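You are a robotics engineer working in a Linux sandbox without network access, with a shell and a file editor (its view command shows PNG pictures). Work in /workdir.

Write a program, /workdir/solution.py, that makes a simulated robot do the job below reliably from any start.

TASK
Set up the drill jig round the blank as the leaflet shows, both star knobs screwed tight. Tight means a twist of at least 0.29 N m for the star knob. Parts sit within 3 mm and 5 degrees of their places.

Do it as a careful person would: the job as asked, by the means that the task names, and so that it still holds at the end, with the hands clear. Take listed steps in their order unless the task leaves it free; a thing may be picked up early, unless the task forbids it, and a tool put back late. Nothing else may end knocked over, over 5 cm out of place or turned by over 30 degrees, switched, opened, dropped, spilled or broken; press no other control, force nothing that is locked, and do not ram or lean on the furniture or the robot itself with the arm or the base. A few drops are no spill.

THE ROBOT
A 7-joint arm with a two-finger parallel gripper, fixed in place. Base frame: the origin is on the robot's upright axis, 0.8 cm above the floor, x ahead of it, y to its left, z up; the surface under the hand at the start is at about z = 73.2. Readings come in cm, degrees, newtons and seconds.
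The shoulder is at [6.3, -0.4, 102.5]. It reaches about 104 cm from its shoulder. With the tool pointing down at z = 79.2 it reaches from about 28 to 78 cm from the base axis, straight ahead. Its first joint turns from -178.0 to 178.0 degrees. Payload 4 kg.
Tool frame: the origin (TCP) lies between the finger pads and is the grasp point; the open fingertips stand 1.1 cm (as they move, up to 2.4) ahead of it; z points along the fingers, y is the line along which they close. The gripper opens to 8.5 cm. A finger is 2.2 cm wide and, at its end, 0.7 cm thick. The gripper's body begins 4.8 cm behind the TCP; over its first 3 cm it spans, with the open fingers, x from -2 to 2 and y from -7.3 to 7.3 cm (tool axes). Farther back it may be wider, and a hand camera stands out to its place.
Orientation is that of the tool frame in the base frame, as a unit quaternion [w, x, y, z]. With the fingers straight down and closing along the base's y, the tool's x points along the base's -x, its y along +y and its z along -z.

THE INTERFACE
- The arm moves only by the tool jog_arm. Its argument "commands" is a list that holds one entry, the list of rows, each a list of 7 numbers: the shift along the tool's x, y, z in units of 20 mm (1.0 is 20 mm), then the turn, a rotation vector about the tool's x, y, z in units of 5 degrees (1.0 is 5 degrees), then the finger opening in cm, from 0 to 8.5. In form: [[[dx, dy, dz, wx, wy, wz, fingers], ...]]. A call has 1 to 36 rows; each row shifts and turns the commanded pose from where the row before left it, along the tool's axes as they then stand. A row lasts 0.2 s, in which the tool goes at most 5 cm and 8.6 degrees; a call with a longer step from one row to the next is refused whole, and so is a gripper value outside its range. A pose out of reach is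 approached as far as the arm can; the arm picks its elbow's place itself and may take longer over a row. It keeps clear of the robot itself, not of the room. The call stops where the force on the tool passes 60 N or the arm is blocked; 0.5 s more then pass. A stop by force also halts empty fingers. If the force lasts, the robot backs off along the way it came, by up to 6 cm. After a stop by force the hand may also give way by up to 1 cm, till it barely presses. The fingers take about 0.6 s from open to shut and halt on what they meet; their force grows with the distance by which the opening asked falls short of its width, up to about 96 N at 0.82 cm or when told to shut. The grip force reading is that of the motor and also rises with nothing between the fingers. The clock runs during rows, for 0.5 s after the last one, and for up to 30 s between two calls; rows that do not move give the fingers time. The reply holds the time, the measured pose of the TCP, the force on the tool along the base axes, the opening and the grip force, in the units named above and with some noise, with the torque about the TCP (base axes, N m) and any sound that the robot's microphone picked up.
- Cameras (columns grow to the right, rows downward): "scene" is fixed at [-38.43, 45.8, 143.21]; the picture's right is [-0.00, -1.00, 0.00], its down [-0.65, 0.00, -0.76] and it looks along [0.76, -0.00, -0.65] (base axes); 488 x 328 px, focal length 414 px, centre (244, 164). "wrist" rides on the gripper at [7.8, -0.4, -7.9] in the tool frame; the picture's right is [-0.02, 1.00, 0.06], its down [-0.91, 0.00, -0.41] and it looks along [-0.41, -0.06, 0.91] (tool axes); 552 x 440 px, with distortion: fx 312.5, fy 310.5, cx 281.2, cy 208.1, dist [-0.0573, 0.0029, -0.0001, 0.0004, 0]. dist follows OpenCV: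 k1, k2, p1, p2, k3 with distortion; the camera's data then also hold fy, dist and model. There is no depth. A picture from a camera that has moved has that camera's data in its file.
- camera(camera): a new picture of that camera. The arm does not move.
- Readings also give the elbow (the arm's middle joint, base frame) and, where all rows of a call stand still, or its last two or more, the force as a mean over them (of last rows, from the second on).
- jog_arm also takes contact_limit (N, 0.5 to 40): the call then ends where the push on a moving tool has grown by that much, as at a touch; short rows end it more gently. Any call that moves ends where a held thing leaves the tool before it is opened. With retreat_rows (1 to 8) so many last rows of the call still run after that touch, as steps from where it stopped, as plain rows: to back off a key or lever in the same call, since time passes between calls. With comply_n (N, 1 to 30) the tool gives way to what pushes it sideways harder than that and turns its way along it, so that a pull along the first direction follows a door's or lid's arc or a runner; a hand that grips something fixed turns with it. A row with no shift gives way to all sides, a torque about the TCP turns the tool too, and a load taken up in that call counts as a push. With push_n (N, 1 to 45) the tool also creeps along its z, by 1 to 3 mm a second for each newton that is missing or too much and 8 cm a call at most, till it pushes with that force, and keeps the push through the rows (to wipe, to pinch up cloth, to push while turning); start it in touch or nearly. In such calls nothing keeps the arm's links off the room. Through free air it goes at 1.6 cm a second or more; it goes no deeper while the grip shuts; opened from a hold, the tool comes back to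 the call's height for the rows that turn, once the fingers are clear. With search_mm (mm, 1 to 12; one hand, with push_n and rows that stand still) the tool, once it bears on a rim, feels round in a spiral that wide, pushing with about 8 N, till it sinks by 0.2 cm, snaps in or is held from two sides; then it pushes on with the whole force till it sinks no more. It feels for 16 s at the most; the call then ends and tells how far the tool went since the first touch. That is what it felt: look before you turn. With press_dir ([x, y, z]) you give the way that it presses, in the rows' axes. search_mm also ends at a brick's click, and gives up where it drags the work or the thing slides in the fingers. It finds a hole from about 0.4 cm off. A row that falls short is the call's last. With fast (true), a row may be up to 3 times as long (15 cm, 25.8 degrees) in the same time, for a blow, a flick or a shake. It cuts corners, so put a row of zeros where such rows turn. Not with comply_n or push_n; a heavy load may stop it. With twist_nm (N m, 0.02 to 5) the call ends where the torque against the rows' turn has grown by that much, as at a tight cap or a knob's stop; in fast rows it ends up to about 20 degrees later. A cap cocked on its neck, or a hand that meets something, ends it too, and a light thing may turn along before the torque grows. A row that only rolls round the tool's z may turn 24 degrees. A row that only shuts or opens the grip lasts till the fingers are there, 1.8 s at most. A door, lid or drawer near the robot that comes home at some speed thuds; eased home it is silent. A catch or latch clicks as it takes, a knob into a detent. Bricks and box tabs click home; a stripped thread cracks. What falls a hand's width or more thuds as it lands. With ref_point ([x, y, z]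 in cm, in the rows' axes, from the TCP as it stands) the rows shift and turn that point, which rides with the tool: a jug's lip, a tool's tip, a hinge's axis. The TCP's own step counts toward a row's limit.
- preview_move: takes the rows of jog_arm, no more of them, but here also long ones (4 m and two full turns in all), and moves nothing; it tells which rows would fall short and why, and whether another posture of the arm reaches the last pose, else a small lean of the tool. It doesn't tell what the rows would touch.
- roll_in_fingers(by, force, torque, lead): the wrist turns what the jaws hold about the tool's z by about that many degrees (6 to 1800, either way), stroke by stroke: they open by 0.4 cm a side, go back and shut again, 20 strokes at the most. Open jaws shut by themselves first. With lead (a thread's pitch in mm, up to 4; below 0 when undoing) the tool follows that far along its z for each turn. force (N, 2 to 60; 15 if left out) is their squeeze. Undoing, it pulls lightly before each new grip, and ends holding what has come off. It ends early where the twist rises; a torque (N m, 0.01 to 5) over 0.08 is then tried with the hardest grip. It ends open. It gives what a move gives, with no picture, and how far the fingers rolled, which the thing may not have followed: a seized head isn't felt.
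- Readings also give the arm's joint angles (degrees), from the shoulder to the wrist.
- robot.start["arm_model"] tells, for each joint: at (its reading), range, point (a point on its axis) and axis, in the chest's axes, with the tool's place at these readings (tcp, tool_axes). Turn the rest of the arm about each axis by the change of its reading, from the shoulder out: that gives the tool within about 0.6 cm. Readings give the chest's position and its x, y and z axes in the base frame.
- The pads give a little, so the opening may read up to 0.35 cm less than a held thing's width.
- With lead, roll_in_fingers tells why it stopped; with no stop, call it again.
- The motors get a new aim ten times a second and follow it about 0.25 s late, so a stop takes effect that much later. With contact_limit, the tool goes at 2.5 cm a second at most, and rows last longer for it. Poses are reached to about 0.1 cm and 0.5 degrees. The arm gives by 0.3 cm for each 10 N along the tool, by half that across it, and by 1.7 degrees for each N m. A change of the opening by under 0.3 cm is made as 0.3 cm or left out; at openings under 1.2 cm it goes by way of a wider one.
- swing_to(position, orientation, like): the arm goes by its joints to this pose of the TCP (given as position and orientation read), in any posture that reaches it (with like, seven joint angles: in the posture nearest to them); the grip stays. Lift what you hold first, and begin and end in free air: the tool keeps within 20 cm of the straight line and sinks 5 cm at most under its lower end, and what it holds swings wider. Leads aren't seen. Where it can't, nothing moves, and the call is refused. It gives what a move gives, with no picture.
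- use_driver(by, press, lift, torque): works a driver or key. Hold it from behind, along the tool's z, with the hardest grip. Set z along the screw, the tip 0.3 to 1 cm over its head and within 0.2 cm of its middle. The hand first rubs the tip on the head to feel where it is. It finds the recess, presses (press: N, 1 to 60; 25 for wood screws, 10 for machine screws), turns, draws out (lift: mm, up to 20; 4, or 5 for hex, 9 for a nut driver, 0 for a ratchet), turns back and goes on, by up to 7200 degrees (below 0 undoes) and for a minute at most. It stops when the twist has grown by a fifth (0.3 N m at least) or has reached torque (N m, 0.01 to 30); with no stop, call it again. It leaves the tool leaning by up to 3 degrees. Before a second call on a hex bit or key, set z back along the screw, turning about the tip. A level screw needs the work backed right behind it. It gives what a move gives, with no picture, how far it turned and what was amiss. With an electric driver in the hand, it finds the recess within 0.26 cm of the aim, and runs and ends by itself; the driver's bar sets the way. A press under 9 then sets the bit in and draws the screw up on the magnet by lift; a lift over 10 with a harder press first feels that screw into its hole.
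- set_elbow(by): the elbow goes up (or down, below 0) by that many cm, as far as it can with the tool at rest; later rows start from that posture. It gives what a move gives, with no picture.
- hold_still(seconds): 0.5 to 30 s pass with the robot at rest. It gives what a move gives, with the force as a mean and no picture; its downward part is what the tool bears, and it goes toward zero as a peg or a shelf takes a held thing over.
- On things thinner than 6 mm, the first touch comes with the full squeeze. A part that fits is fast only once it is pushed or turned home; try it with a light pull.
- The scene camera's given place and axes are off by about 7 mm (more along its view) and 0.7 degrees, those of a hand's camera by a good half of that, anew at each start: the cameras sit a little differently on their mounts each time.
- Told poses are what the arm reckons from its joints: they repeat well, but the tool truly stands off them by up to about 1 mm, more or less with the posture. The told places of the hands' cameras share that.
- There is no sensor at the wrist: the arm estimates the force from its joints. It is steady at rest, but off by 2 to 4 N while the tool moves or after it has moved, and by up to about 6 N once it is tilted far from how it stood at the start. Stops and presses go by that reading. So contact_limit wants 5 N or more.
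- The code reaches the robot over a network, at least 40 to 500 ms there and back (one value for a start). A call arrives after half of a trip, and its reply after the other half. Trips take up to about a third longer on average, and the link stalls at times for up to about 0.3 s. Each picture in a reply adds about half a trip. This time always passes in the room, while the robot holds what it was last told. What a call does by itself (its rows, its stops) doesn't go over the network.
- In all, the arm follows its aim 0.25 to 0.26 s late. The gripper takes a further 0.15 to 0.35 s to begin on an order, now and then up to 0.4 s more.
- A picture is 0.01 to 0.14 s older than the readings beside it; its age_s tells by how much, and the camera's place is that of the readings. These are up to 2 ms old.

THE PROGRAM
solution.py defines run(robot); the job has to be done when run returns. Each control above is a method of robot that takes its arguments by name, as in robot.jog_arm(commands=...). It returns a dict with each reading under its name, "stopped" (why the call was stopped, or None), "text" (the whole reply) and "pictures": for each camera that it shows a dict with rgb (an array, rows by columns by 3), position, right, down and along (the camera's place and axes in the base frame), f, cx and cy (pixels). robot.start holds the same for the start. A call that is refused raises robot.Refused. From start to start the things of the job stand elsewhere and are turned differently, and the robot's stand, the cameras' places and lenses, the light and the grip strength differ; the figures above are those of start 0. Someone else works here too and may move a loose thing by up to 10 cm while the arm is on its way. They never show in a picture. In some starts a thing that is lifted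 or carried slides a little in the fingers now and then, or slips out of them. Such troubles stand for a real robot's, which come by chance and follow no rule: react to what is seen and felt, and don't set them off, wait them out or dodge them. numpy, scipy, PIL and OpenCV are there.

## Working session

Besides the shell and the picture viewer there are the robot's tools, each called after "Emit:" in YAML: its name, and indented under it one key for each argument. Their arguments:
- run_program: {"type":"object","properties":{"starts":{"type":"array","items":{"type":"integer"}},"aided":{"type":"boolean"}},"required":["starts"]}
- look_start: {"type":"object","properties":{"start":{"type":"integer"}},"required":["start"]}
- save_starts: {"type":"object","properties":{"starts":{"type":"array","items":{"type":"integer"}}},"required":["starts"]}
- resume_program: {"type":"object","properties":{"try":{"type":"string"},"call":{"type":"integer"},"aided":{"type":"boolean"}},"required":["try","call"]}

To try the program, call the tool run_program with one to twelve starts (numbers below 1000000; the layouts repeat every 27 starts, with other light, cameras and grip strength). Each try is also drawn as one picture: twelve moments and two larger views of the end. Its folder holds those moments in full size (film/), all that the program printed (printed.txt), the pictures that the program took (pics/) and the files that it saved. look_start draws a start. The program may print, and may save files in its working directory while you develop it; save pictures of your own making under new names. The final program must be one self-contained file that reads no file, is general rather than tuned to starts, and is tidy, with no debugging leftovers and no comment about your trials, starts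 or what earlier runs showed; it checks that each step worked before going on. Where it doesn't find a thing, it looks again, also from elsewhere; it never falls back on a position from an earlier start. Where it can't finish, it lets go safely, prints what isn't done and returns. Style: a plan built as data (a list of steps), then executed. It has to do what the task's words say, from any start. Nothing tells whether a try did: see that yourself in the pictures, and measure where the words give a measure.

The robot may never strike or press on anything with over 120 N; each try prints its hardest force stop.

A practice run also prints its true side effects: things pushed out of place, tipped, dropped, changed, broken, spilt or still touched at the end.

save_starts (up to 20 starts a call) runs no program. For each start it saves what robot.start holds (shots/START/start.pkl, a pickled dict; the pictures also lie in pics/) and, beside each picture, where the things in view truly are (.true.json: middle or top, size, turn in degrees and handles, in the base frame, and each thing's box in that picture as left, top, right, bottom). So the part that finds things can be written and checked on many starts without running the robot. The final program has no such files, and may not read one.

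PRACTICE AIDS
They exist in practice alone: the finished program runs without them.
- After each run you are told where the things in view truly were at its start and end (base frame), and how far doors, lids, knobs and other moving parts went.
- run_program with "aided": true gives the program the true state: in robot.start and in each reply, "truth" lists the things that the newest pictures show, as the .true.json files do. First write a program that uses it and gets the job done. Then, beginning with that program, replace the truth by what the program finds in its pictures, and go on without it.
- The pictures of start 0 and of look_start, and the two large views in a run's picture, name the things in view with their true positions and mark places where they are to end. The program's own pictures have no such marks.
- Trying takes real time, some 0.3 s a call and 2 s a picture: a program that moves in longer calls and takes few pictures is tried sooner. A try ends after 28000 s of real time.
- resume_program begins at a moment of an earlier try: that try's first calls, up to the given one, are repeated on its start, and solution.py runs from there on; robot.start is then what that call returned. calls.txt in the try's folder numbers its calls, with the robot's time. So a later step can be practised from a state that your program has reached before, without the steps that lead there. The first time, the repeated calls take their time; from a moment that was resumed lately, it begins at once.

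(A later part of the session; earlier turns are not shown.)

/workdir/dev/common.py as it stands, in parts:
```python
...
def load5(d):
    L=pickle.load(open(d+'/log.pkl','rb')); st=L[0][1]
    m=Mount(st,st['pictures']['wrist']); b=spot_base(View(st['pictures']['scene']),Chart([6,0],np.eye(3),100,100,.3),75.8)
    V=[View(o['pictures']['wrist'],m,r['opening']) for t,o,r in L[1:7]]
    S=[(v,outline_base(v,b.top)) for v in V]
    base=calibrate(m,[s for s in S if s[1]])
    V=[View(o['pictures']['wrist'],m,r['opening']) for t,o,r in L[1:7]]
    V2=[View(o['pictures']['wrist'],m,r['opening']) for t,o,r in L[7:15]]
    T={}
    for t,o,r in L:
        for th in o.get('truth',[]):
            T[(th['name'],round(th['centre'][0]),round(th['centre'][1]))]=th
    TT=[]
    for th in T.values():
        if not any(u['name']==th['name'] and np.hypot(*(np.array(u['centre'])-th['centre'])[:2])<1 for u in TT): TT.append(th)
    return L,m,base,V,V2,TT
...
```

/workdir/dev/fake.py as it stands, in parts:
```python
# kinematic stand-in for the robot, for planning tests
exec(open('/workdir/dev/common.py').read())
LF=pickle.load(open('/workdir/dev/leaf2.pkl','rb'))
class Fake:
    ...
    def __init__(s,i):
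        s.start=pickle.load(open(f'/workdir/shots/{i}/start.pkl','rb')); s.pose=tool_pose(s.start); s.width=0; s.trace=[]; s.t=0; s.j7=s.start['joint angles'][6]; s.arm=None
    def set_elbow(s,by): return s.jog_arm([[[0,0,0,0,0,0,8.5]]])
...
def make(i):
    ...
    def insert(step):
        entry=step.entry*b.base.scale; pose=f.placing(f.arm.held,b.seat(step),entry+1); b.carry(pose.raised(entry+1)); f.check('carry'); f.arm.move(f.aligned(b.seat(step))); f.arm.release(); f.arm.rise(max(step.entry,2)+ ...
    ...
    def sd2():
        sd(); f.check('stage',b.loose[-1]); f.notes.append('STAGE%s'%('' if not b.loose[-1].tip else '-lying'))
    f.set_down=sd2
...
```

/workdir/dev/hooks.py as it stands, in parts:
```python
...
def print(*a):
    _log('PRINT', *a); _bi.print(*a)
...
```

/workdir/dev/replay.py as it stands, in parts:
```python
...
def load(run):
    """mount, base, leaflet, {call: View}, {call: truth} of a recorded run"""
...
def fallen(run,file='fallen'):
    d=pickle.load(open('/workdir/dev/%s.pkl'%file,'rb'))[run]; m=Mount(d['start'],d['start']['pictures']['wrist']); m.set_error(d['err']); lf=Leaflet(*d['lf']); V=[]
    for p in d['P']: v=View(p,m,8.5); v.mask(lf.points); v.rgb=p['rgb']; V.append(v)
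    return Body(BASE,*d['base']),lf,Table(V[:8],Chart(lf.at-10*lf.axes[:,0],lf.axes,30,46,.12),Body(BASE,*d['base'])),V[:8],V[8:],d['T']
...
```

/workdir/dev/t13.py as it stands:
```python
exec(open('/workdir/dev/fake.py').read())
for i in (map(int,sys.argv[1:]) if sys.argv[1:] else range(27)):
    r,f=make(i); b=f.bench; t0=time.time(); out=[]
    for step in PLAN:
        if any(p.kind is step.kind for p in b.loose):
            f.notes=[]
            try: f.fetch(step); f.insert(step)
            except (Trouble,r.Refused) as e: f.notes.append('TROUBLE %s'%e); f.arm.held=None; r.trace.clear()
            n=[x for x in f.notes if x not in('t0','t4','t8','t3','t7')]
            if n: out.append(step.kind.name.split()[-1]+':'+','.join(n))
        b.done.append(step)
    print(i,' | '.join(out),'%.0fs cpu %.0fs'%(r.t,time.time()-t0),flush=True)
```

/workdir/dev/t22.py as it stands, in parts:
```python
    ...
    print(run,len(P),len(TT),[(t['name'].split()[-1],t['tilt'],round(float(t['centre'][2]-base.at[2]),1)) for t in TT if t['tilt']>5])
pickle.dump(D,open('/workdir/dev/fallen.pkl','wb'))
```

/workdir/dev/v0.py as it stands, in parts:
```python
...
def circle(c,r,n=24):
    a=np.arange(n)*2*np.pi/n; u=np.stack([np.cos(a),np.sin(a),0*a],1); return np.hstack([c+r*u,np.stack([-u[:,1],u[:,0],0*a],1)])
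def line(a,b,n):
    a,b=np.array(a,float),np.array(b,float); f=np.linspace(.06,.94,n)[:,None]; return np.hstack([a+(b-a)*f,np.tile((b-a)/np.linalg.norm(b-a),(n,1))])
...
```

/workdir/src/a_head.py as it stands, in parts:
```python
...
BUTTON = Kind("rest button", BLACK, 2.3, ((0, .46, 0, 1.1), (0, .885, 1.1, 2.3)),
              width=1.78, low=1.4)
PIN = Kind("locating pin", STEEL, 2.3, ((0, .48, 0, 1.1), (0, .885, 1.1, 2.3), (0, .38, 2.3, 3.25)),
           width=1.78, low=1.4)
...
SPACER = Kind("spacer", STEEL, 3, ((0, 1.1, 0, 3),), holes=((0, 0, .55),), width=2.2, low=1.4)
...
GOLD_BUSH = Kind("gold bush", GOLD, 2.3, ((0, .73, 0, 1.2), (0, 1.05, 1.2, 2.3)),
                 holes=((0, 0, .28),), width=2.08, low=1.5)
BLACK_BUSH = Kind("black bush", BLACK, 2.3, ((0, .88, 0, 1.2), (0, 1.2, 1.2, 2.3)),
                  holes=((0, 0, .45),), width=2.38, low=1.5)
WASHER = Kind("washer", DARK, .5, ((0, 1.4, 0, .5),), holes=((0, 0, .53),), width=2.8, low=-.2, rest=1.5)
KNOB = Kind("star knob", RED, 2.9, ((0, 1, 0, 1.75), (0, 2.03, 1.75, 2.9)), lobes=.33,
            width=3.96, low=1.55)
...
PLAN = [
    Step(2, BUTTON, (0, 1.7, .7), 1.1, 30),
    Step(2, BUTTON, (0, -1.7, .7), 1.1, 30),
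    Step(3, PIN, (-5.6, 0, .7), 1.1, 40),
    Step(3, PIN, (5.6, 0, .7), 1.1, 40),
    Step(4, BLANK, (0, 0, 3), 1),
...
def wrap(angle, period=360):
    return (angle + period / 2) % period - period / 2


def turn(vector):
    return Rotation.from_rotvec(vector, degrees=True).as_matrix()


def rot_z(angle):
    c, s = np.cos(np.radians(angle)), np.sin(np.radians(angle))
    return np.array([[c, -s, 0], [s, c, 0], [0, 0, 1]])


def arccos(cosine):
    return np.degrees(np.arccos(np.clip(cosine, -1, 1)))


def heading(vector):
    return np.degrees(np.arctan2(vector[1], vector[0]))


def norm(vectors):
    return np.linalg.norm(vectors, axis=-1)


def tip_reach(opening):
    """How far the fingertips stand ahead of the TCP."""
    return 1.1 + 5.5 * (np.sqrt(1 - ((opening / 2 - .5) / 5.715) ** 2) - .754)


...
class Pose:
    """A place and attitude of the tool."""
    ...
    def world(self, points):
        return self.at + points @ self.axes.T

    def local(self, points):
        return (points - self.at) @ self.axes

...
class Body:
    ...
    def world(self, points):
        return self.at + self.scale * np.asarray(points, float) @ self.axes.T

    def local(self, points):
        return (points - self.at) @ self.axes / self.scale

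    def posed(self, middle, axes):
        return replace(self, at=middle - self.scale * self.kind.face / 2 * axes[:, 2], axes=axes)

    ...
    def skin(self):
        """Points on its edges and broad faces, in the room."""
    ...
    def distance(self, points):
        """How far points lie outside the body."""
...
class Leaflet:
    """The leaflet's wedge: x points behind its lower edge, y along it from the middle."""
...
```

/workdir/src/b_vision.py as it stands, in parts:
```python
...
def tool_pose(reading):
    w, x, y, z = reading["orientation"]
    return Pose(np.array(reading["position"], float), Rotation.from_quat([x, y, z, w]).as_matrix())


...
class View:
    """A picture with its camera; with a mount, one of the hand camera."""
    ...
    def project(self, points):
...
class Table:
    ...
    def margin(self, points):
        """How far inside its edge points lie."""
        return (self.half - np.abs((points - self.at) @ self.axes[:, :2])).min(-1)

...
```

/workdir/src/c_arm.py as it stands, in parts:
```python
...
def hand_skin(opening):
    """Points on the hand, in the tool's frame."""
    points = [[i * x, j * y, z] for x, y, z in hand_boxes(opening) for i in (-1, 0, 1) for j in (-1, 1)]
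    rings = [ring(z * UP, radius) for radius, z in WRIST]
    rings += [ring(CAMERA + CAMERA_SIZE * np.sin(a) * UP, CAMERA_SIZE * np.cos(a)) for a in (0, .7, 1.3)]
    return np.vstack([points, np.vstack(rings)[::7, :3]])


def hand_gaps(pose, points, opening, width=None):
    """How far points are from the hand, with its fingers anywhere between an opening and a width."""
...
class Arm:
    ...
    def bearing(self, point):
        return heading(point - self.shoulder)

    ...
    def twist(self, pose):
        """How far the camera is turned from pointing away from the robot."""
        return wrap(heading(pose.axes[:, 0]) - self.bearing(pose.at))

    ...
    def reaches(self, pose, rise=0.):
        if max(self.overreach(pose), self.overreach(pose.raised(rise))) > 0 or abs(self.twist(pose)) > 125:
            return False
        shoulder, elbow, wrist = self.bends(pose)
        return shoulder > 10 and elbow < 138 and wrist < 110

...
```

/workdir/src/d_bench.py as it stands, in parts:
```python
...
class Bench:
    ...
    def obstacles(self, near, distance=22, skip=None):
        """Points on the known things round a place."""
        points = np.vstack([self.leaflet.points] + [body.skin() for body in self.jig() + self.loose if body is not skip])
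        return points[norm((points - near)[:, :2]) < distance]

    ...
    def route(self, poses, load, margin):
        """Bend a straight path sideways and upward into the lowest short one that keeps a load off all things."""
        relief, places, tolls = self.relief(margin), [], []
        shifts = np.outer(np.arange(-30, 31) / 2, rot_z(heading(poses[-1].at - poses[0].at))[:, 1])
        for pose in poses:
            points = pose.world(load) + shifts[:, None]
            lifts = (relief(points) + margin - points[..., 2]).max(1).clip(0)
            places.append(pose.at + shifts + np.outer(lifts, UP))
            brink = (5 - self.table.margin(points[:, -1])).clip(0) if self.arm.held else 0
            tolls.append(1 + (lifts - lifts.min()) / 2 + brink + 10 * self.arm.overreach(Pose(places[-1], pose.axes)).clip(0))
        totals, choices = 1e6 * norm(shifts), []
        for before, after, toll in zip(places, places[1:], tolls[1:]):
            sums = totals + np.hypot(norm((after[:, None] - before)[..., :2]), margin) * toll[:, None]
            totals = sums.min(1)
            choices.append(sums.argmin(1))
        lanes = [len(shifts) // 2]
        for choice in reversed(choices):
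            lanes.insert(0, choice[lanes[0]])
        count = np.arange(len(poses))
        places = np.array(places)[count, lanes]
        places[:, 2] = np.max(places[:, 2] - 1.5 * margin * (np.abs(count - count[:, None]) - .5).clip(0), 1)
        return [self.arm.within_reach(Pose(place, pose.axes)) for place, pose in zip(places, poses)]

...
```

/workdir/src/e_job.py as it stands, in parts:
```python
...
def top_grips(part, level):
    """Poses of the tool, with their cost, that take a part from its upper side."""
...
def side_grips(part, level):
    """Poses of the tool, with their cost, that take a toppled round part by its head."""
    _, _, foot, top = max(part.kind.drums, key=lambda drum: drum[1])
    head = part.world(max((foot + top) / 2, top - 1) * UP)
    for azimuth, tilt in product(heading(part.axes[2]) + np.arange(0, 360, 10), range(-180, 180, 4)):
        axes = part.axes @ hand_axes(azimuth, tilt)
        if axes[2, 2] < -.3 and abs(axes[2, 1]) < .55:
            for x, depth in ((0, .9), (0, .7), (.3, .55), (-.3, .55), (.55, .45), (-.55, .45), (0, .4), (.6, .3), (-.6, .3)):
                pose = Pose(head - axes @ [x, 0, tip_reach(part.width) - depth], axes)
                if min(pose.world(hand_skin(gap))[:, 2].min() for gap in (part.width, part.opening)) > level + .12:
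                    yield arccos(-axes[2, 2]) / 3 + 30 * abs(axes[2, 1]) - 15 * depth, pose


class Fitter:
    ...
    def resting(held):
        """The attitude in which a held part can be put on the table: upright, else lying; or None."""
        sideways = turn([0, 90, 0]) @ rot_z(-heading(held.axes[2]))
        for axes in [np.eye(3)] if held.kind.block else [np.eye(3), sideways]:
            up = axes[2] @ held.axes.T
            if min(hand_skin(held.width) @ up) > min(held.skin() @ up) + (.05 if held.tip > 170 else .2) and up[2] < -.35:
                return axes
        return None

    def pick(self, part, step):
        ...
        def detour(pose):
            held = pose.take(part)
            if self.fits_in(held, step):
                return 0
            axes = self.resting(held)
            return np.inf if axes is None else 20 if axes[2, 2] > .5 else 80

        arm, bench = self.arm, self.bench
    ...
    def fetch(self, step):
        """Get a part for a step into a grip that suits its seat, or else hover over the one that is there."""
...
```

View /tmp/a.png

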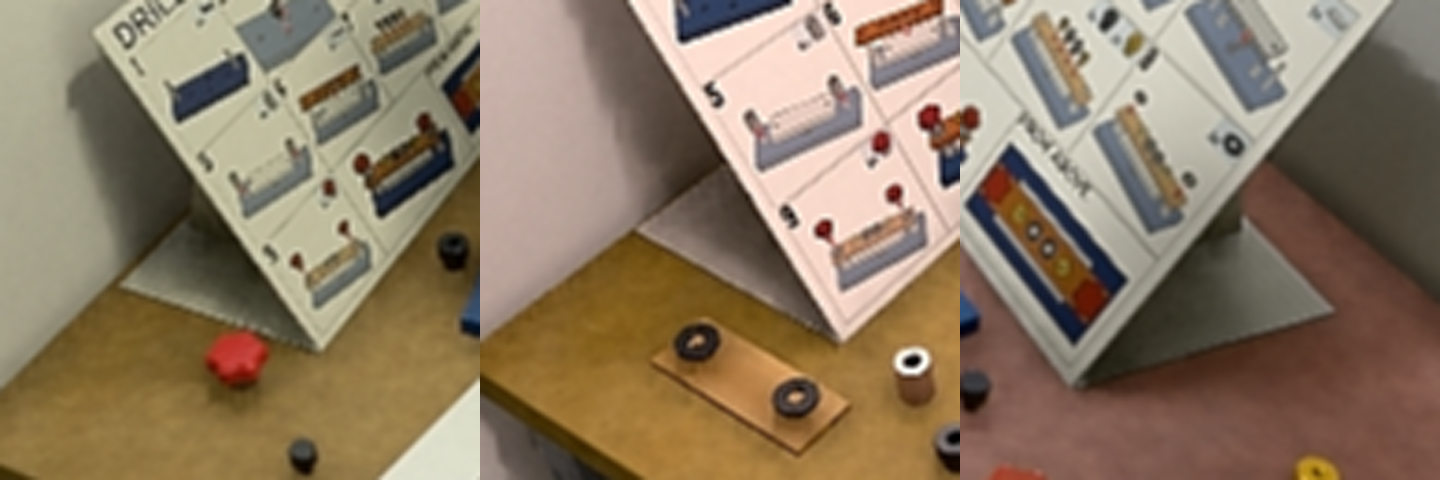

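```bash
cd /workdir && python3 - <<'EOF'
import re
def sub(f,a,b):
    s=open(f).read(); assert s.count(a)==1,(f,a,s.count(a)); open(f,'w').write(s.replace(a,b))
open('dev/ed.py','w').write('''def sub(f,a,b):
    f='/workdir/src/'+{'a':'a_head','b':'b_vision','c':'c_arm','d':'d_bench','e':'e_job'}[f]+'.py' if len(f)==1 else f
    s=open(f).read(); assert s.count(a)==1,(f,a,s.count(a)); open(f,'w').write(s.replace(a,b))
''')
exec(open('dev/ed.py').read())
sub('d',"""            sums = totals + np.hypot(norm((after[:, None] - before)[..., :2]), margin) * toll[:, None]
""","""            lengths = norm((after[:, None] - before)[..., :2])
            sums = totals + np.hypot(lengths, margin) * toll[:, None] + 1e6 * (lengths > 2 * margin)
""")
sub('e',"""            if min(hand_skin(held.width) @ up) > min(held.skin() @ up) + (.05 if held.tip > 170 else .2) and up[2] < -.35:
""","""            if min(hand_skin(held.width) @ up) > min(held.skin() @ up) + room and up[2] < -.35:
""")
sub('e',"""        sideways = turn([0, 90, 0]) @ rot_z(-heading(held.axes[2]))
""","""        sideways = turn([0, 90, 0]) @ rot_z(-heading(held.axes[2]))
        room = -.8 if held.kind is WASHER else .05 if held.tip > 170 else .2
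""")
EOF
cat > /tmp/t.py <<'EOF'
exec(open('/workdir/dev/fake.py').read())
F=pickle.load(open('/workdir/dev/fallen.pkl','rb'))
for run in F:
    i=int(run.split('/')[1]); lf=Leaflet(*F[run]['lf']); r,f=make(i); b=f.bench
    print(run,lf.at,heading(lf.axes[:,0]).round(1),round(lf.half,1),'|',b.leaflet.at,heading(b.leaflet.axes[:,0]).round(1),round(b.leaflet.half,1))
for i,kind in ((8,KNOB),):
    r,f=make(i); b=f.bench; b.leaflet=Leaflet(*F['010/8']['lf'])
    k=[s.kind for s in PLAN].index(kind); b.done=PLAN[:k]; b.loose=[p for p in b.loose if p.kind in [s.kind for s in PLAN[k:]]]
    for p in b.loose:
        print(' ',p.kind.name,b.base.local(p.at)*p.scale,'leaf',(p.at-b.leaflet.at)@b.leaflet.axes,'half %.1f'%b.leaflet.half,'r %.0f'%norm(p.at[:2]))
        if p.kind is kind:
            pts=b.obstacles(p.at,skip=p); pts=pts[pts[:,2]>p.at[2]+max(kind.low,0)+.3]; best={}
            for c,pose in top_grips(p,b.level):
                if f.arm.reaches(pose,3):
                    g=hand_gaps(pose,pts,p.opening,p.width).min(initial=9)
                    if g>best.get(c,(-9,))[0]: best[c]=(g,f.arm.twist(pose),pose.local(pts[hand_gaps(pose,pts,p.opening,p.width).argmin()]))
            print('    ',' '.join('%d:%.2f/%d%s'%(c,*best[c]) for c in sorted(best)))
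EOF
python3 /tmp/t.py; export OMP_NUM_THREADS=1 OPENBLAS_NUM_THREADS=1; (python3 dev/t13.py 5 10 11 13 > /tmp/o1 2>&1 &  python3 dev/t13.py 16 17 20 23 >/tmp/o2 2>&1; wait); cat /tmp/o1 /tmp/o2 | cut -c1-420
```

```text
011/0 [47.73 64.96 73.99] 49.1 21.7 | [47.72 64.95 73.2 ] 49.1 21.7
011/1 [51.79 49.92 75.64] 44.9 22.2 | [51.79 49.94 74.9 ] 44.9 22.2
011/9 [36.05 62.34 75.36] 59.4 20.1 | [35.83 62.01 74.7 ] 59.3 20.4
011/17 [38.95 60.46 74.05] 57.4 20.1 | [38.63 60.09 73.4 ] 56.5 20.2
010/2 [38.19 61.32 74.91] 52.3 22.5 | [38.19 61.33 74.2 ] 52.3 22.5
010/3 [41.88 61.37 74.88] 50.7 22.2 | [41.88 61.38 74.  ] 50.7 22.2
010/8 [56.82 48.5  75.22] 42.7 20.3 | [52.93 49.18 74.5 ] 42.6 19.7
  star knob [-20.3   19.16   0.  ] leaf [ 4.15 25.02 -0.72] half 20.3 r 82
     16:-0.51/-35[ 1.24  4.77 -2.11] 20:-0.20/-41[ 9.69  2.73 -8.53] 24:0.16/-41[ 1.26  4.94 -0.85] 28:0.67/-59[10.6  1.2 -6. ] 32:0.83/-59[1.93 5.01 0.9 ] 36:0.91/-59[2.01 5.01 1.07] 40:1.02/-65[1.88 4.37 3.01] 44:1.14/-65[1.41 5.32 2.27] 48:1.21/-65[1.4  5.32 2.41] 52:1.31/-66[1.53 4.84 3.02]
5 bush:t44,STAGE 296s cpu 5s
10  288s cpu 5s
11 bush:t24,STAGE 307s cpu 5s
13 spacer:pick h0.2 p9.0 s40 e80 w64,t16 | bush:pick h0.2 p9.0 s40 e82 w63,t16 | washer:t32,STAGE 304s cpu 5s
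16 plate:carry h1.7 p0.2 s44 e89 w75 | bush:t20,STAGE | knob:t32,STAGE 312s cpu 5s
17 pin:t12 | bush:t12 286s cpu 5s
20 button:t28,STAGE | bush:t16 282s cpu 5s
23 blank:t16 | bush:t16 | knob:pick h-0.3 p9.0 s45 e66 w78,carry h0.3 p1.0 s51 e59 w70 279s cpu 5s
```

```bash
cd /workdir && cat > dev/t27.py <<'EOF'
# planning for toppled parts with the kinematic stand-in
exec(open('/workdir/dev/fake.py').read())
rng=np.random.default_rng(int(sys.argv[1])); CONE={BUTTON:(90,69),PIN:(90,),SPACER:(90,),GOLD_BUSH:(90,75),BLACK_BUSH:(90,75),KNOB:(62,90),WASHER:(90,)}
def rest(p,place,tip,yaw,level):
    p=p.posed(place,rot_z(yaw)@turn([0,tip,0])@rot_z(rng.uniform(0,360))); p.at[2]+=level-p.skin()[:,2].min(); return p
for n in range(int(sys.argv[2])):
    i=rng.integers(27); r,f=make(i); b=f.bench; kind=list(CONE)[n%7]; k=[s.kind for s in PLAN].index(kind)
    b.done=PLAN[:k]; b.loose=[p for p in b.loose if p.kind in [s.kind for s in PLAN[k:]] and p.kind is not kind]
    relief=b.relief(2)
    while True:
        place=b.base.world([rng.uniform(-30,30),rng.uniform(-16,16),0])
        if relief(place)<=b.level and b.table.margin(place)>2: break
    tip=rng.choice(CONE[kind]+((180,) if len(kind.drums)>1 and kind is not PIN else ()))
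    p=rest(replace(b.base,kind=kind),place,tip,rng.uniform(0,360),b.level); b.loose.append(p)
    b.inspect=lambda g: rest(replace(g,match=1.),g.middle,rng.choice(CONE[kind]),heading(g.axes[:,2]),b.level)
    t0=time.time(); f.notes=[]
    try: f.fetch(PLAN[k]); f.insert(PLAN[k])
    except (Trouble,r.Refused) as e: f.notes.append('TROUBLE %s'%e)
    print(i,kind.name,'tip',tip,'r%d'%norm(place[:2]),'dir%d'%wrap(heading(p.axes[:,2])-f.arm.bearing(place)),'gap%.1f'%p.distance(b.obstacles(p.at,90,p)).min(),','.join(f.notes),'%.0fs cpu%.0f'%(r.t,time.time()-t0),flush=True)
EOF
export OMP_NUM_THREADS=1 OPENBLAS_NUM_THREADS=1; (python3 dev/t27.py 1 21 > /tmp/o1 2>&1 &  python3 dev/t27.py 2 21 >/tmp/o2 2>&1; wait); cat /tmp/o1 /tmp/o2 | cut -c1-250
```

```text
12 rest button tip 69 r63 dir90 gap4.9 t68,stage h0.2 p3.9 s44 e111 w98,STAGE,t0 41s cpu1
2 locating pin tip 90 r63 dir70 gap1.4 pick h0.0 p9.0 s21 e91 w84,t68,stage h0.2 p0.9 s45 e120 w72,STAGE,t0 42s cpu1
0 spacer tip 90 r63 dir-161 gap2.7 t44,STAGE,pick h2.3 p9.0 s45 e73 w112,t0 40s cpu1
13 gold bush tip 75 r82 dir-93 gap3.5 t68,STAGE,t0 43s cpu1
24 black bush tip 90 r54 dir-169 gap4.9 t92,STAGE-lying,t88,STAGE-lying,t68,stage h1.7 p3.0 s39 e140 w92,STAGE,pick h2.9 p9.0 s22 e145 w85,t0 74s cpu2
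19 star knob tip 90 r47 dir173 gap6.9 t92,STAGE-lying,t60,STAGE,t0 59s cpu2
16 washer tip 90 r72 dir142 gap1.1 t92,STAGE-lying,t88,STAGE-lying,t88,STAGE-lying,t88,STAGE-lying,t88,STAGE-lying,t88,STAGE-lying,TROUBLE no grip suits the washer 127s cpu3
9 rest button tip 90 r71 dir125 gap3.7 t40,STAGE,t0 43s cpu1
24 locating pin tip 90 r63 dir-157 gap1.9 t40,STAGE,pick h2.0 p9.0 s45 e73 w114,t0 45s cpu1
0 spacer tip 90 r60 dir-101 gap1.9 t64,stage h0.1 p1.3 s43 e113 w58,STAGE,t0 50s cpu1
20 gold bush tip 180 r70 dir34 gap3.8 TROUBLE the gold bush cannot be reached 0s cpu0
20 black bush tip 90 r53 dir15 gap7.1 t68,stage h3.9 p6.9 s39 e140 w97,STAGE,pick h3.3 p9.0 s26 e144 w87,t0 37s cpu1
16 star knob tip 62 r65 dir-48 gap2.4 t60,STAGE,t0 37s cpu1
24 washer tip 90 r53 dir113 gap5.4 t68,stage h2.9 p4.9 s39 e146 w89,STAGE,pick h1.8 p9.0 s21 e144 w82,t0 42s cpu1
20 rest button tip 69 r69 dir28 gap2.6 t68,STAGE,t0 37s cpu1
7 locating pin tip 90 r72 dir-109 gap2.6 t40,STAGE,t0 44s cpu1
9 spacer tip 90 r67 dir-9 gap5.0 t88,STAGE-lying,t68,STAGE,t0 62s cpu1
24 gold bush tip 180 r59 dir173 gap2.6 TROUBLE the gold bush cannot be reached 0s cpu0
20 black bush tip 180 r69 dir-135 gap6.0 TROUBLE the black bush cannot be reached 0s cpu0
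6 star knob tip 180 r53 dir102 gap15.3 TROUBLE the star knob cannot be reached 0s cpu0
18 washer tip 90 r53 dir-160 gap2.4 t92,STAGE-lying,t68,stage h1.7 p3.6 s37 e140 w82,STAGE,pick h1.4 p9.0 s22 e140 w77,t0 62s cpu2
22 rest button tip 90 r57 dir-9 gap4.1 t88,STAGE-lying,t68,STAGE,t0 64s cpu1
19 locating pin tip 90 r60 dir158 gap6.2 t40,STAGE,t0 44s cpu1
7 spacer tip 90 r69 dir127 gap5.5 t44,STAGE,t0 47s cpu1
4 gold bush tip 180 r70 dir-27 gap3.1 TROUBLE the gold bush cannot be reached 0s cpu0
8 black bush tip 75 r54 dir43 gap5.1 t68,STAGE,pick h1.9 p9.0 s21 e141 w75,t0 38s cpu1
2 star knob tip 90 r60 dir179 gap8.7 t44,STAGE,t0 44s cpu1
24 washer tip 90 r59 dir-38 gap8.4 t68,STAGE,t0 40s cpu1
15 rest button tip 69 r75 dir94 gap4.0 t68,STAGE,t0 41s cpu1
21 locating pin tip 90 r62 dir44 gap0.7 t92,STAGE-lying,t88,STAGE-lying,t88,STAGE-lying,t88,STAGE-lying,t88,STAGE-lying,t88,STAGE-lying,TROUBLE no grip suits the locating pin 120s cpu2
15 spacer tip 90 r72 dir165 gap8.1 t44,STAGE,t0 47s cpu1
5 gold bush tip 75 r64 dir-138 gap3.5 t16 24s cpu0
2 black bush tip 90 r45 dir59 gap7.5 t68,STAGE,pick h4.4 p9.0 s19 e140 w70,t0 39s cpu1
16 star knob tip 180 r62 dir-90 gap13.8 TROUBLE the star knob cannot be reached 0s cpu0
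6 washer tip 90 r70 dir101 gap4.0 t68,STAGE,t0 41s cpu1
8 rest button tip 180 r54 dir77 gap6.6 TROUBLE the rest button cannot be reached 0s cpu1
5 locating pin tip 90 r59 dir120 gap4.7 t44,STAGE,pick h4.1 p9.0 s44 e75 w116,t0 45s cpu1
18 spacer tip 90 r67 dir174 gap4.9 t44,STAGE,pick h1.8 p9.0 s50 e62 w113,t0 42s cpu1
1 gold bush tip 180 r77 dir-41 gap2.2 TROUBLE the gold bush cannot be reached 0s cpu0
16 black bush tip 75 r73 dir103 gap4.2 t44,STAGE,t0 43s cpu1
21 star knob tip 90 r70 dir-18 gap4.2 t92,STAGE-lying,t60,STAGE,t0 58s cpu2
22 washer tip 90 r74 dir132 gap0.9 t92,STAGE-lying,t88,STAGE-lying,t88,STAGE-lying,t88,STAGE-lying,t88,STAGE-lying,t88,STAGE-lying,TROUBLE no grip suits the washer 109s cpu3
```

```bash
cd /workdir && python3 - <<'EOF'
exec(open('dev/ed.py').read())
sub('e',"""    for azimuth, tilt in product(heading(part.axes[2]) + np.arange(0, 360, 10), range(-180, 180, 4)):""",
"""    for azimuth, tilt in product(heading(part.axes[2]) + np.arange(0, 360, 10), range(24, 337, 4)):""")
sub('e',"""            for x, depth in ((0, .9), (0, .7), (.3, .55), (-.3, .55), (.55, .45), (-.55, .45), (0, .4), (.6, .3), (-.6, .3)):
                pose = Pose(head - axes @ [x, 0, tip_reach(part.width) - depth], axes)
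""","""            for depth, side in product((.9, .7, .55, .45, .35, .26), (0, .5, -.5, 1, -1)):
                pose = Pose(head - axes @ [side * (1.1 - depth), 0, tip_reach(part.width) - depth], axes)
""")
sub('e',"""            return np.inf if axes is None else 20 if axes[2, 2] > .5 else 80
""","""            if axes is None:
                return np.inf
            return (20 if axes[2, 2] > .5 else 80) + .7 * max(0, arccos(-axes[2] @ held.axes[2]) - 45)
""")
EOF
export OMP_NUM_THREADS=1 OPENBLAS_NUM_THREADS=1; (python3 dev/t27.py 1 21 > /tmp/o1 2>&1 &  python3 dev/t27.py 2 21 >/tmp/o2 2>&1; wait); cat /tmp/o1 /tmp/o2 | cut -c1-250
```

```text
12 rest button tip 69 r63 dir90 gap4.9 t44,STAGE,t0 37s cpu2
2 locating pin tip 90 r63 dir70 gap1.4 t68,STAGE,t0 43s cpu1
0 spacer tip 90 r63 dir-161 gap2.7 t44,STAGE,pick h2.3 p9.0 s45 e73 w114,t0 40s cpu1
13 gold bush tip 75 r82 dir-93 gap3.5 t52,STAGE,t0 43s cpu1
24 black bush tip 90 r54 dir-169 gap4.9 t92,STAGE-lying,t88,STAGE-lying,t68,stage h1.7 p2.9 s39 e140 w92,STAGE,pick h2.9 p9.0 s22 e145 w85,t0 74s cpu4
19 star knob tip 90 r47 dir173 gap6.9 t92,STAGE-lying,t44,STAGE,t0 59s cpu6
16 washer tip 90 r72 dir142 gap5.5 pick h0.1 p9.0 s15 e107 w82,t44,STAGE,t0 46s cpu2
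1 rest button tip 90 r49 dir165 gap2.9 t88,STAGE-lying,t44,STAGE,t0 58s cpu2
26 locating pin tip 90 r64 dir-86 gap1.4 pick h0.7 p9.0 s6 e89 w85,t68,STAGE,t0 44s cpu1
12 spacer tip 90 r51 dir-91 gap3.2 t44,STAGE,t0 44s cpu2
23 gold bush tip 90 r52 dir81 gap6.4 t44,STAGE,t0 45s cpu2
10 black bush tip 75 r71 dir73 gap1.8 pick h0.3 p9.0 s24 e93 w75,t68,STAGE,t0 40s cpu2
0 star knob tip 180 r75 dir-171 gap6.7 t132,STAGE-lying,pick h2.0 p9.0 s67 e33 w117,t44,STAGE,t0 63s cpu4
23 washer tip 90 r62 dir-43 gap3.8 t68,STAGE,t0 39s cpu2
23 rest button tip 90 r55 dir36 gap2.1 pick h0.3 p9.0 s12 e92 w90,t68,STAGE,t0 40s cpu1
5 locating pin tip 90 r80 dir-108 gap3.4 t36,STAGE,t0 46s cpu1
19 spacer tip 90 r69 dir150 gap1.4 t44,STAGE,t0 48s cpu1
16 gold bush tip 90 r60 dir120 gap2.5 t44,STAGE,t0 44s cpu2
3 black bush tip 180 r67 dir-19 gap3.0 pick h0.8 p9.0 s7 e126 w83,t108,STAGE-lying,pick h0.9 p9.0 s64 e33 w113,t48,STAGE,t0 66s cpu4
19 star knob tip 62 r52 dir-125 gap8.5 t44,STAGE,pick h5.7 p9.0 s29 e103 w117,t0 41s cpu3
24 washer tip 90 r80 dir98 gap1.7 t68,STAGE,t0 42s cpu1
22 rest button tip 90 r57 dir-9 gap4.1 pick h0.5 p9.0 s13 e90 w119,t56,STAGE,t0 44s cpu1
21 locating pin tip 90 r56 dir35 gap3.3 t60,STAGE,pick h2.0 p9.0 s23 e140 w65,t0 39s cpu1
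19 spacer tip 90 r70 dir113 gap2.1 t56,STAGE,t0 44s cpu1
8 gold bush tip 75 r62 dir-54 gap3.6 t44,STAGE,t0 42s cpu2
15 black bush tip 180 r58 dir-22 gap14.8 t112,STAGE-lying,t44,STAGE,pick h5.7 p9.0 s45 e72 w114,t0 65s cpu5
18 star knob tip 90 r56 dir-163 gap7.7 t44,STAGE,pick h5.6 p9.0 s34 e93 w117,t0 45s cpu3
24 washer tip 90 r59 dir-38 gap8.4 pick h1.6 p9.0 s12 e101 w116,t56,STAGE,t0 40s cpu2
15 rest button tip 69 r75 dir94 gap4.0 t52,STAGE,t0 41s cpu1
21 locating pin tip 90 r62 dir44 gap2.4 t68,STAGE,pick h2.2 p9.0 s24 e143 w83,t0 40s cpu1
15 spacer tip 90 r71 dir-42 gap6.1 t88,STAGE-lying,pick h0.9 p9.0 s57 e43 w112,t56,STAGE,t0 63s cpu2
10 gold bush tip 90 r58 dir142 gap5.6 t40,STAGE,pick h4.7 p9.0 s40 e82 w117,t0 42s cpu1
5 black bush tip 75 r64 dir-138 gap3.4 t44,STAGE,pick h1.8 p9.0 s43 e76 w116,t0 45s cpu2
2 star knob tip 62 r45 dir59 gap7.9 t44,STAGE,t0 39s cpu4
16 washer tip 90 r62 dir-90 gap15.5 t52,STAGE,t0 42s cpu2
22 rest button tip 180 r75 dir76 gap3.0 TROUBLE the rest button cannot be reached 0s cpu1
11 locating pin tip 90 r68 dir54 gap1.4 pick h-0.0 p9.0 s8 e88 w82,t88,STAGE-lying,t60,stage h0.3 p2.1 s36 e129 w81,STAGE,t0 63s cpu2
13 spacer tip 90 r80 dir-159 gap1.2 t44,STAGE,t0 46s cpu1
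2 gold bush tip 75 r68 dir-33 gap2.3 t88,STAGE-lying,t44,STAGE,pick h1.7 p9.0 s44 e74 w116,t0 62s cpu3
17 black bush tip 90 r55 dir17 gap1.4 pick h0.6 p9.0 s24 e82 w117,t52,STAGE,t0 40s cpu1
9 star knob tip 90 r67 dir-132 gap10.8 t44,STAGE,pick h6.6 p9.0 s47 e68 w113,t0 45s cpu3
20 washer tip 90 r67 dir31 gap2.3 t88,STAGE-lying,t60,STAGE,t0 56s cpu3
```

```bash
cd /workdir && python3 -c "
import pickle; s=pickle.load(open('shots/0/start.pkl','rb')); print(s['arm_model']['range'])"
sed -i "s/f.notes.append('STAGE%s'%('' if not b.loose\[-1\].tip else '-lying'))/f.notes.append('STAGE%s'%('' if not b.loose[-1].tip else '-lying r%d d%d g%.1f'%(norm(b.loose[-1].at[:2]),wrap(heading(b.loose[-1].axes[:,2])-f.arm.bearing(b.loose[-1].at)),b.loose[-1].distance(b.obstacles(b.loose[-1].at,90,b.loose[-1])).min())))/" dev/fake.py
export OMP_NUM_THREADS=1 OPENBLAS_NUM_THREADS=1; (python3 dev/t27.py 3 70 > /tmp/o1 2>&1 &  python3 dev/t27.py 4 70 >/tmp/o2 2>&1; wait); cat /tmp/o1 /tmp/o2 | grep -E "TROUBLE|lying.*lying|h-|p-|J7|Error" | cut -c1-330
```

```text
[[-175.0, 175.0], [-126.0, 126.0], [-175.0, 175.0], [2.0, 145.0], [-175.0, 175.0], [-117.0, 117.0], [-175.0, 175.0]]
17 spacer tip 90 r68 dir-54 gap1.5 t92,STAGE-lying r67 d-71 g1.9,pick h-0.0 p9.0 s54 e51 w80,t68,STAGE,t0 58s cpu2
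18 star knob tip 62 r70 dir-12 gap0.4 t80,STAGE-lying r68 d-65 g3.5,t92,STAGE-lying r68 d-65 g3.5,t92,STAGE-lying r68 d-64 g3.5,t52,STAGE,t0 93s cpu11
7 rest button tip 180 r67 dir-23 gap4.3 TROUBLE the rest button cannot be reached 0s cpu2
21 spacer tip 90 r69 dir-11 gap4.2 t88,STAGE-lying r68 d-58 g4.4,pick h-0.0 p9.0 s56 e47 w107,t68,stage h0.3 p4.3 s49 e108 w82,STAGE,t0 60s cpu2
18 gold bush tip 180 r54 dir159 gap3.4 TROUBLE the gold bush cannot be reached 0s cpu2
8 rest button tip 180 r53 dir109 gap3.7 TROUBLE the rest button cannot be reached 0s cpu2
1 black bush tip 180 r51 dir82 gap1.8 pick h0.8 p9.0 s19 e151 w83,t112,STAGE-lying r49 d-52 g2.4,t92,STAGE-lying r49 d-52 g2.4,t92,STAGE-lying r49 d-52 g2.4,t92,STAGE-lying r49 d-52 g2.5,t64,stage h1.2 p2.5 s33 e145 w74,STAGE,pick h2.4 p9.0 s17 e142 w68,t0 111s cpu7
7 black bush tip 180 r55 dir141 gap4.1 pick h2.3 p9.0 s18 e143 w88,t112,STAGE-lying r52 d-40 g4.8,t88,STAGE-lying r52 d-40 g4.6,t68,stage h1.8 p4.1 s38 e140 w88,STAGE,pick h3.3 p9.0 s21 e145 w82,t0 83s cpu4
14 rest button tip 180 r64 dir-66 gap3.1 TROUBLE the rest button cannot be reached 0s cpu2
24 spacer tip 90 r75 dir-37 gap1.0 t92,STAGE-lying r69 d-47 g3.2,t92,STAGE-lying r69 d-47 g3.2,t92,STAGE-lying r69 d-47 g3.2,t92,STAGE-lying r69 d-47 g3.2,t92,STAGE-lying r69 d-47 g3.2,t92,STAGE-lying r69 d-47 g3.2,TROUBLE no grip suits the spacer 106s cpu4
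25 gold bush tip 180 r80 dir24 gap7.9 TROUBLE the gold bush cannot be reached 0s cpu1
11 black bush tip 180 r45 dir93 gap8.5 pick h5.0 p9.0 s8 e168 w94,t112,stage h2.7 p6.1 s34 e155 w85,STAGE-lying r47 d-15 g6.4,t88,STAGE-lying r47 d-15 g6.4,t88,STAGE-lying r47 d-15 g5.9,t68,STAGE,pick h3.7 p9.0 s17 e142 w69,t0 105s cpu5
19 rest button tip 180 r62 dir72 gap2.3 TROUBLE the rest button cannot be reached 0s cpu1
22 gold bush tip 180 r52 dir106 gap1.5 TROUBLE the gold bush cannot be reached 0s cpu1
5 rest button tip 180 r63 dir-46 gap2.4 TROUBLE the rest button cannot be reached 0s cpu2
9 rest button tip 180 r55 dir-106 gap3.7 TROUBLE the rest button cannot be reached 0s cpu1
2 locating pin tip 90 r70 dir-28 gap0.6 t88,STAGE-lying r70 d-37 g4.2,t88,STAGE-lying r70 d-37 g4.2,t88,STAGE-lying r70 d-37 g4.2,t88,STAGE-lying r70 d-37 g4.2,t88,STAGE-lying r70 d-37 g4.2,t88,STAGE-lying r70 d-37 g4.2,TROUBLE no grip suits the locating pin 107s cpu3
25 spacer tip 90 r71 dir-39 gap-0.4 t92,STAGE-lying r69 d-29 g3.1,t88,STAGE-lying r69 d-29 g3.1,t88,STAGE-lying r69 d-29 g3.1,t88,STAGE-lying r69 d-29 g3.1,t88,STAGE-lying r69 d-29 g3.1,t88,STAGE-lying r69 d-29 g3.1,TROUBLE no grip suits the spacer 124s cpu4
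19 rest button tip 180 r55 dir-165 gap5.1 TROUBLE the rest button cannot be reached 0s cpu2
3 star knob tip 180 r66 dir-53 gap1.1 TROUBLE the star knob cannot be reached 0s cpu1
25 gold bush tip 180 r78 dir-32 gap5.9 TROUBLE the gold bush cannot be reached 0s cpu1
7 locating pin tip 90 r72 dir-40 gap0.8 t96,STAGE-lying r69 d-23 g3.2,t92,STAGE-lying r69 d-23 g3.2,t92,STAGE-lying r69 d-23 g3.2,t92,STAGE-lying r69 d-23 g3.2,t92,STAGE-lying r69 d-23 g3.2,t92,STAGE-lying r69 d-23 g3.2,TROUBLE no grip suits the locating pin 124s cpu4
9 gold bush tip 180 r53 dir178 gap13.6 TROUBLE the gold bush cannot be reached 0s cpu1
25 gold bush tip 180 r60 dir11 gap11.2 TROUBLE the gold bush cannot be reached 0s cpu1
24 star knob tip 180 r88 dir43 gap6.0 t132,STAGE-lying r70 d-48 g3.9,t88,STAGE-lying r70 d-48 g3.9,t88,STAGE-lying r70 d-48 g4.2,t52,STAGE,t0 96s cpu7
14 washer tip 90 r84 dir-23 gap1.6 pick h-0.1 p9.0 s24 e85 w78,t100,STAGE-lying r70 d-47 g6.4,t88,STAGE-lying r70 d-47 g6.4,t88,STAGE-lying r70 d-47 g6.4,t88,STAGE-lying r70 d-47 g6.4,t88,STAGE-lying r70 d-47 g6.4,t88,STAGE-lying r70 d-47 g6.4,TROUBLE no grip suits the washer 106s cpu4
9 rest button tip 90 r68 dir22 gap2.8 t100,STAGE-lying r68 d-51 g2.3,t92,STAGE-lying r68 d-51 g2.3,t92,STAGE-lying r70 d-46 g3.5,t60,STAGE,t0 93s cpu3
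4 gold bush tip 180 r56 dir169 gap2.0 pick h1.7 p9.0 s17 e150 w92,t108,stage h2.0 p2.0 s37 e143 w91,STAGE-lying r52 d-40 g4.8,t92,STAGE-lying r52 d-40 g4.6,t68,stage h1.6 p3.3 s34 e144 w82,STAGE,pick h2.9 p9.0 s19 e143 w77,t0 87s cpu4
11 washer tip 90 r51 dir-27 gap1.8 t88,STAGE-lying r53 d-25 g5.6,t88,STAGE-lying r53 d-25 g5.6,t88,STAGE-lying r53 d-25 g5.6,t88,STAGE-lying r53 d-25 g5.6,t88,STAGE-lying r53 d-25 g5.6,t88,STAGE-lying r53 d-25 g5.6,TROUBLE no grip suits the washer 124s cpu6
```

```bash
cd /workdir && cat > /tmp/t.py <<'EOF'
exec(open('/workdir/dev/common.py').read())
ims=[]
for i in range(34):
    s=pickle.load(open(f'shots/{i}/start.pkl','rb')); v=View(s['pictures']['scene']); p=tool_pose(s); c=v.project(p.world(np.array([0,0,-12.])))
    if 50<c[1]<280 and 50<c[0]<440 and len(ims)<6:
        w=130; k=480/w; im=cv2.resize(cv2.getRectSubPix(np.asarray(s['pictures']['scene']['rgb']),(w,w),tuple(map(float,c))),(480,480),interpolation=cv2.INTER_CUBIC)[...,::-1].copy()
        im=(255*(im/255)**.6).astype(np.uint8)
        P=lambda q: tuple(((v.project(p.world(np.array(q,float)))-c)*k+240).round().astype(int).tolist())
        for q in hand_skin(8.5): cv2.circle(im,P(q),2,(0,255,0),-1)
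        for z in (-15,-20):
            cv2.line(im,P([0,0,z]),P([10,0,z]),(0,0,255)); cv2.line(im,P([0,0,z]),P([0,10,z]),(0,255,255))
        cv2.putText(im,str(i)+str(p.local(v.eye).round()),(5,20),0,.6,(255,0,0),2); ims.append(im)
ims+=[0*ims[0]]*(6-len(ims))
cv2.imwrite('/tmp/a.png',np.vstack([np.hstack(ims[:3]),np.hstack(ims[3:])]))
EOF
python3 /tmp/t.py
```

```text
(no output)
```

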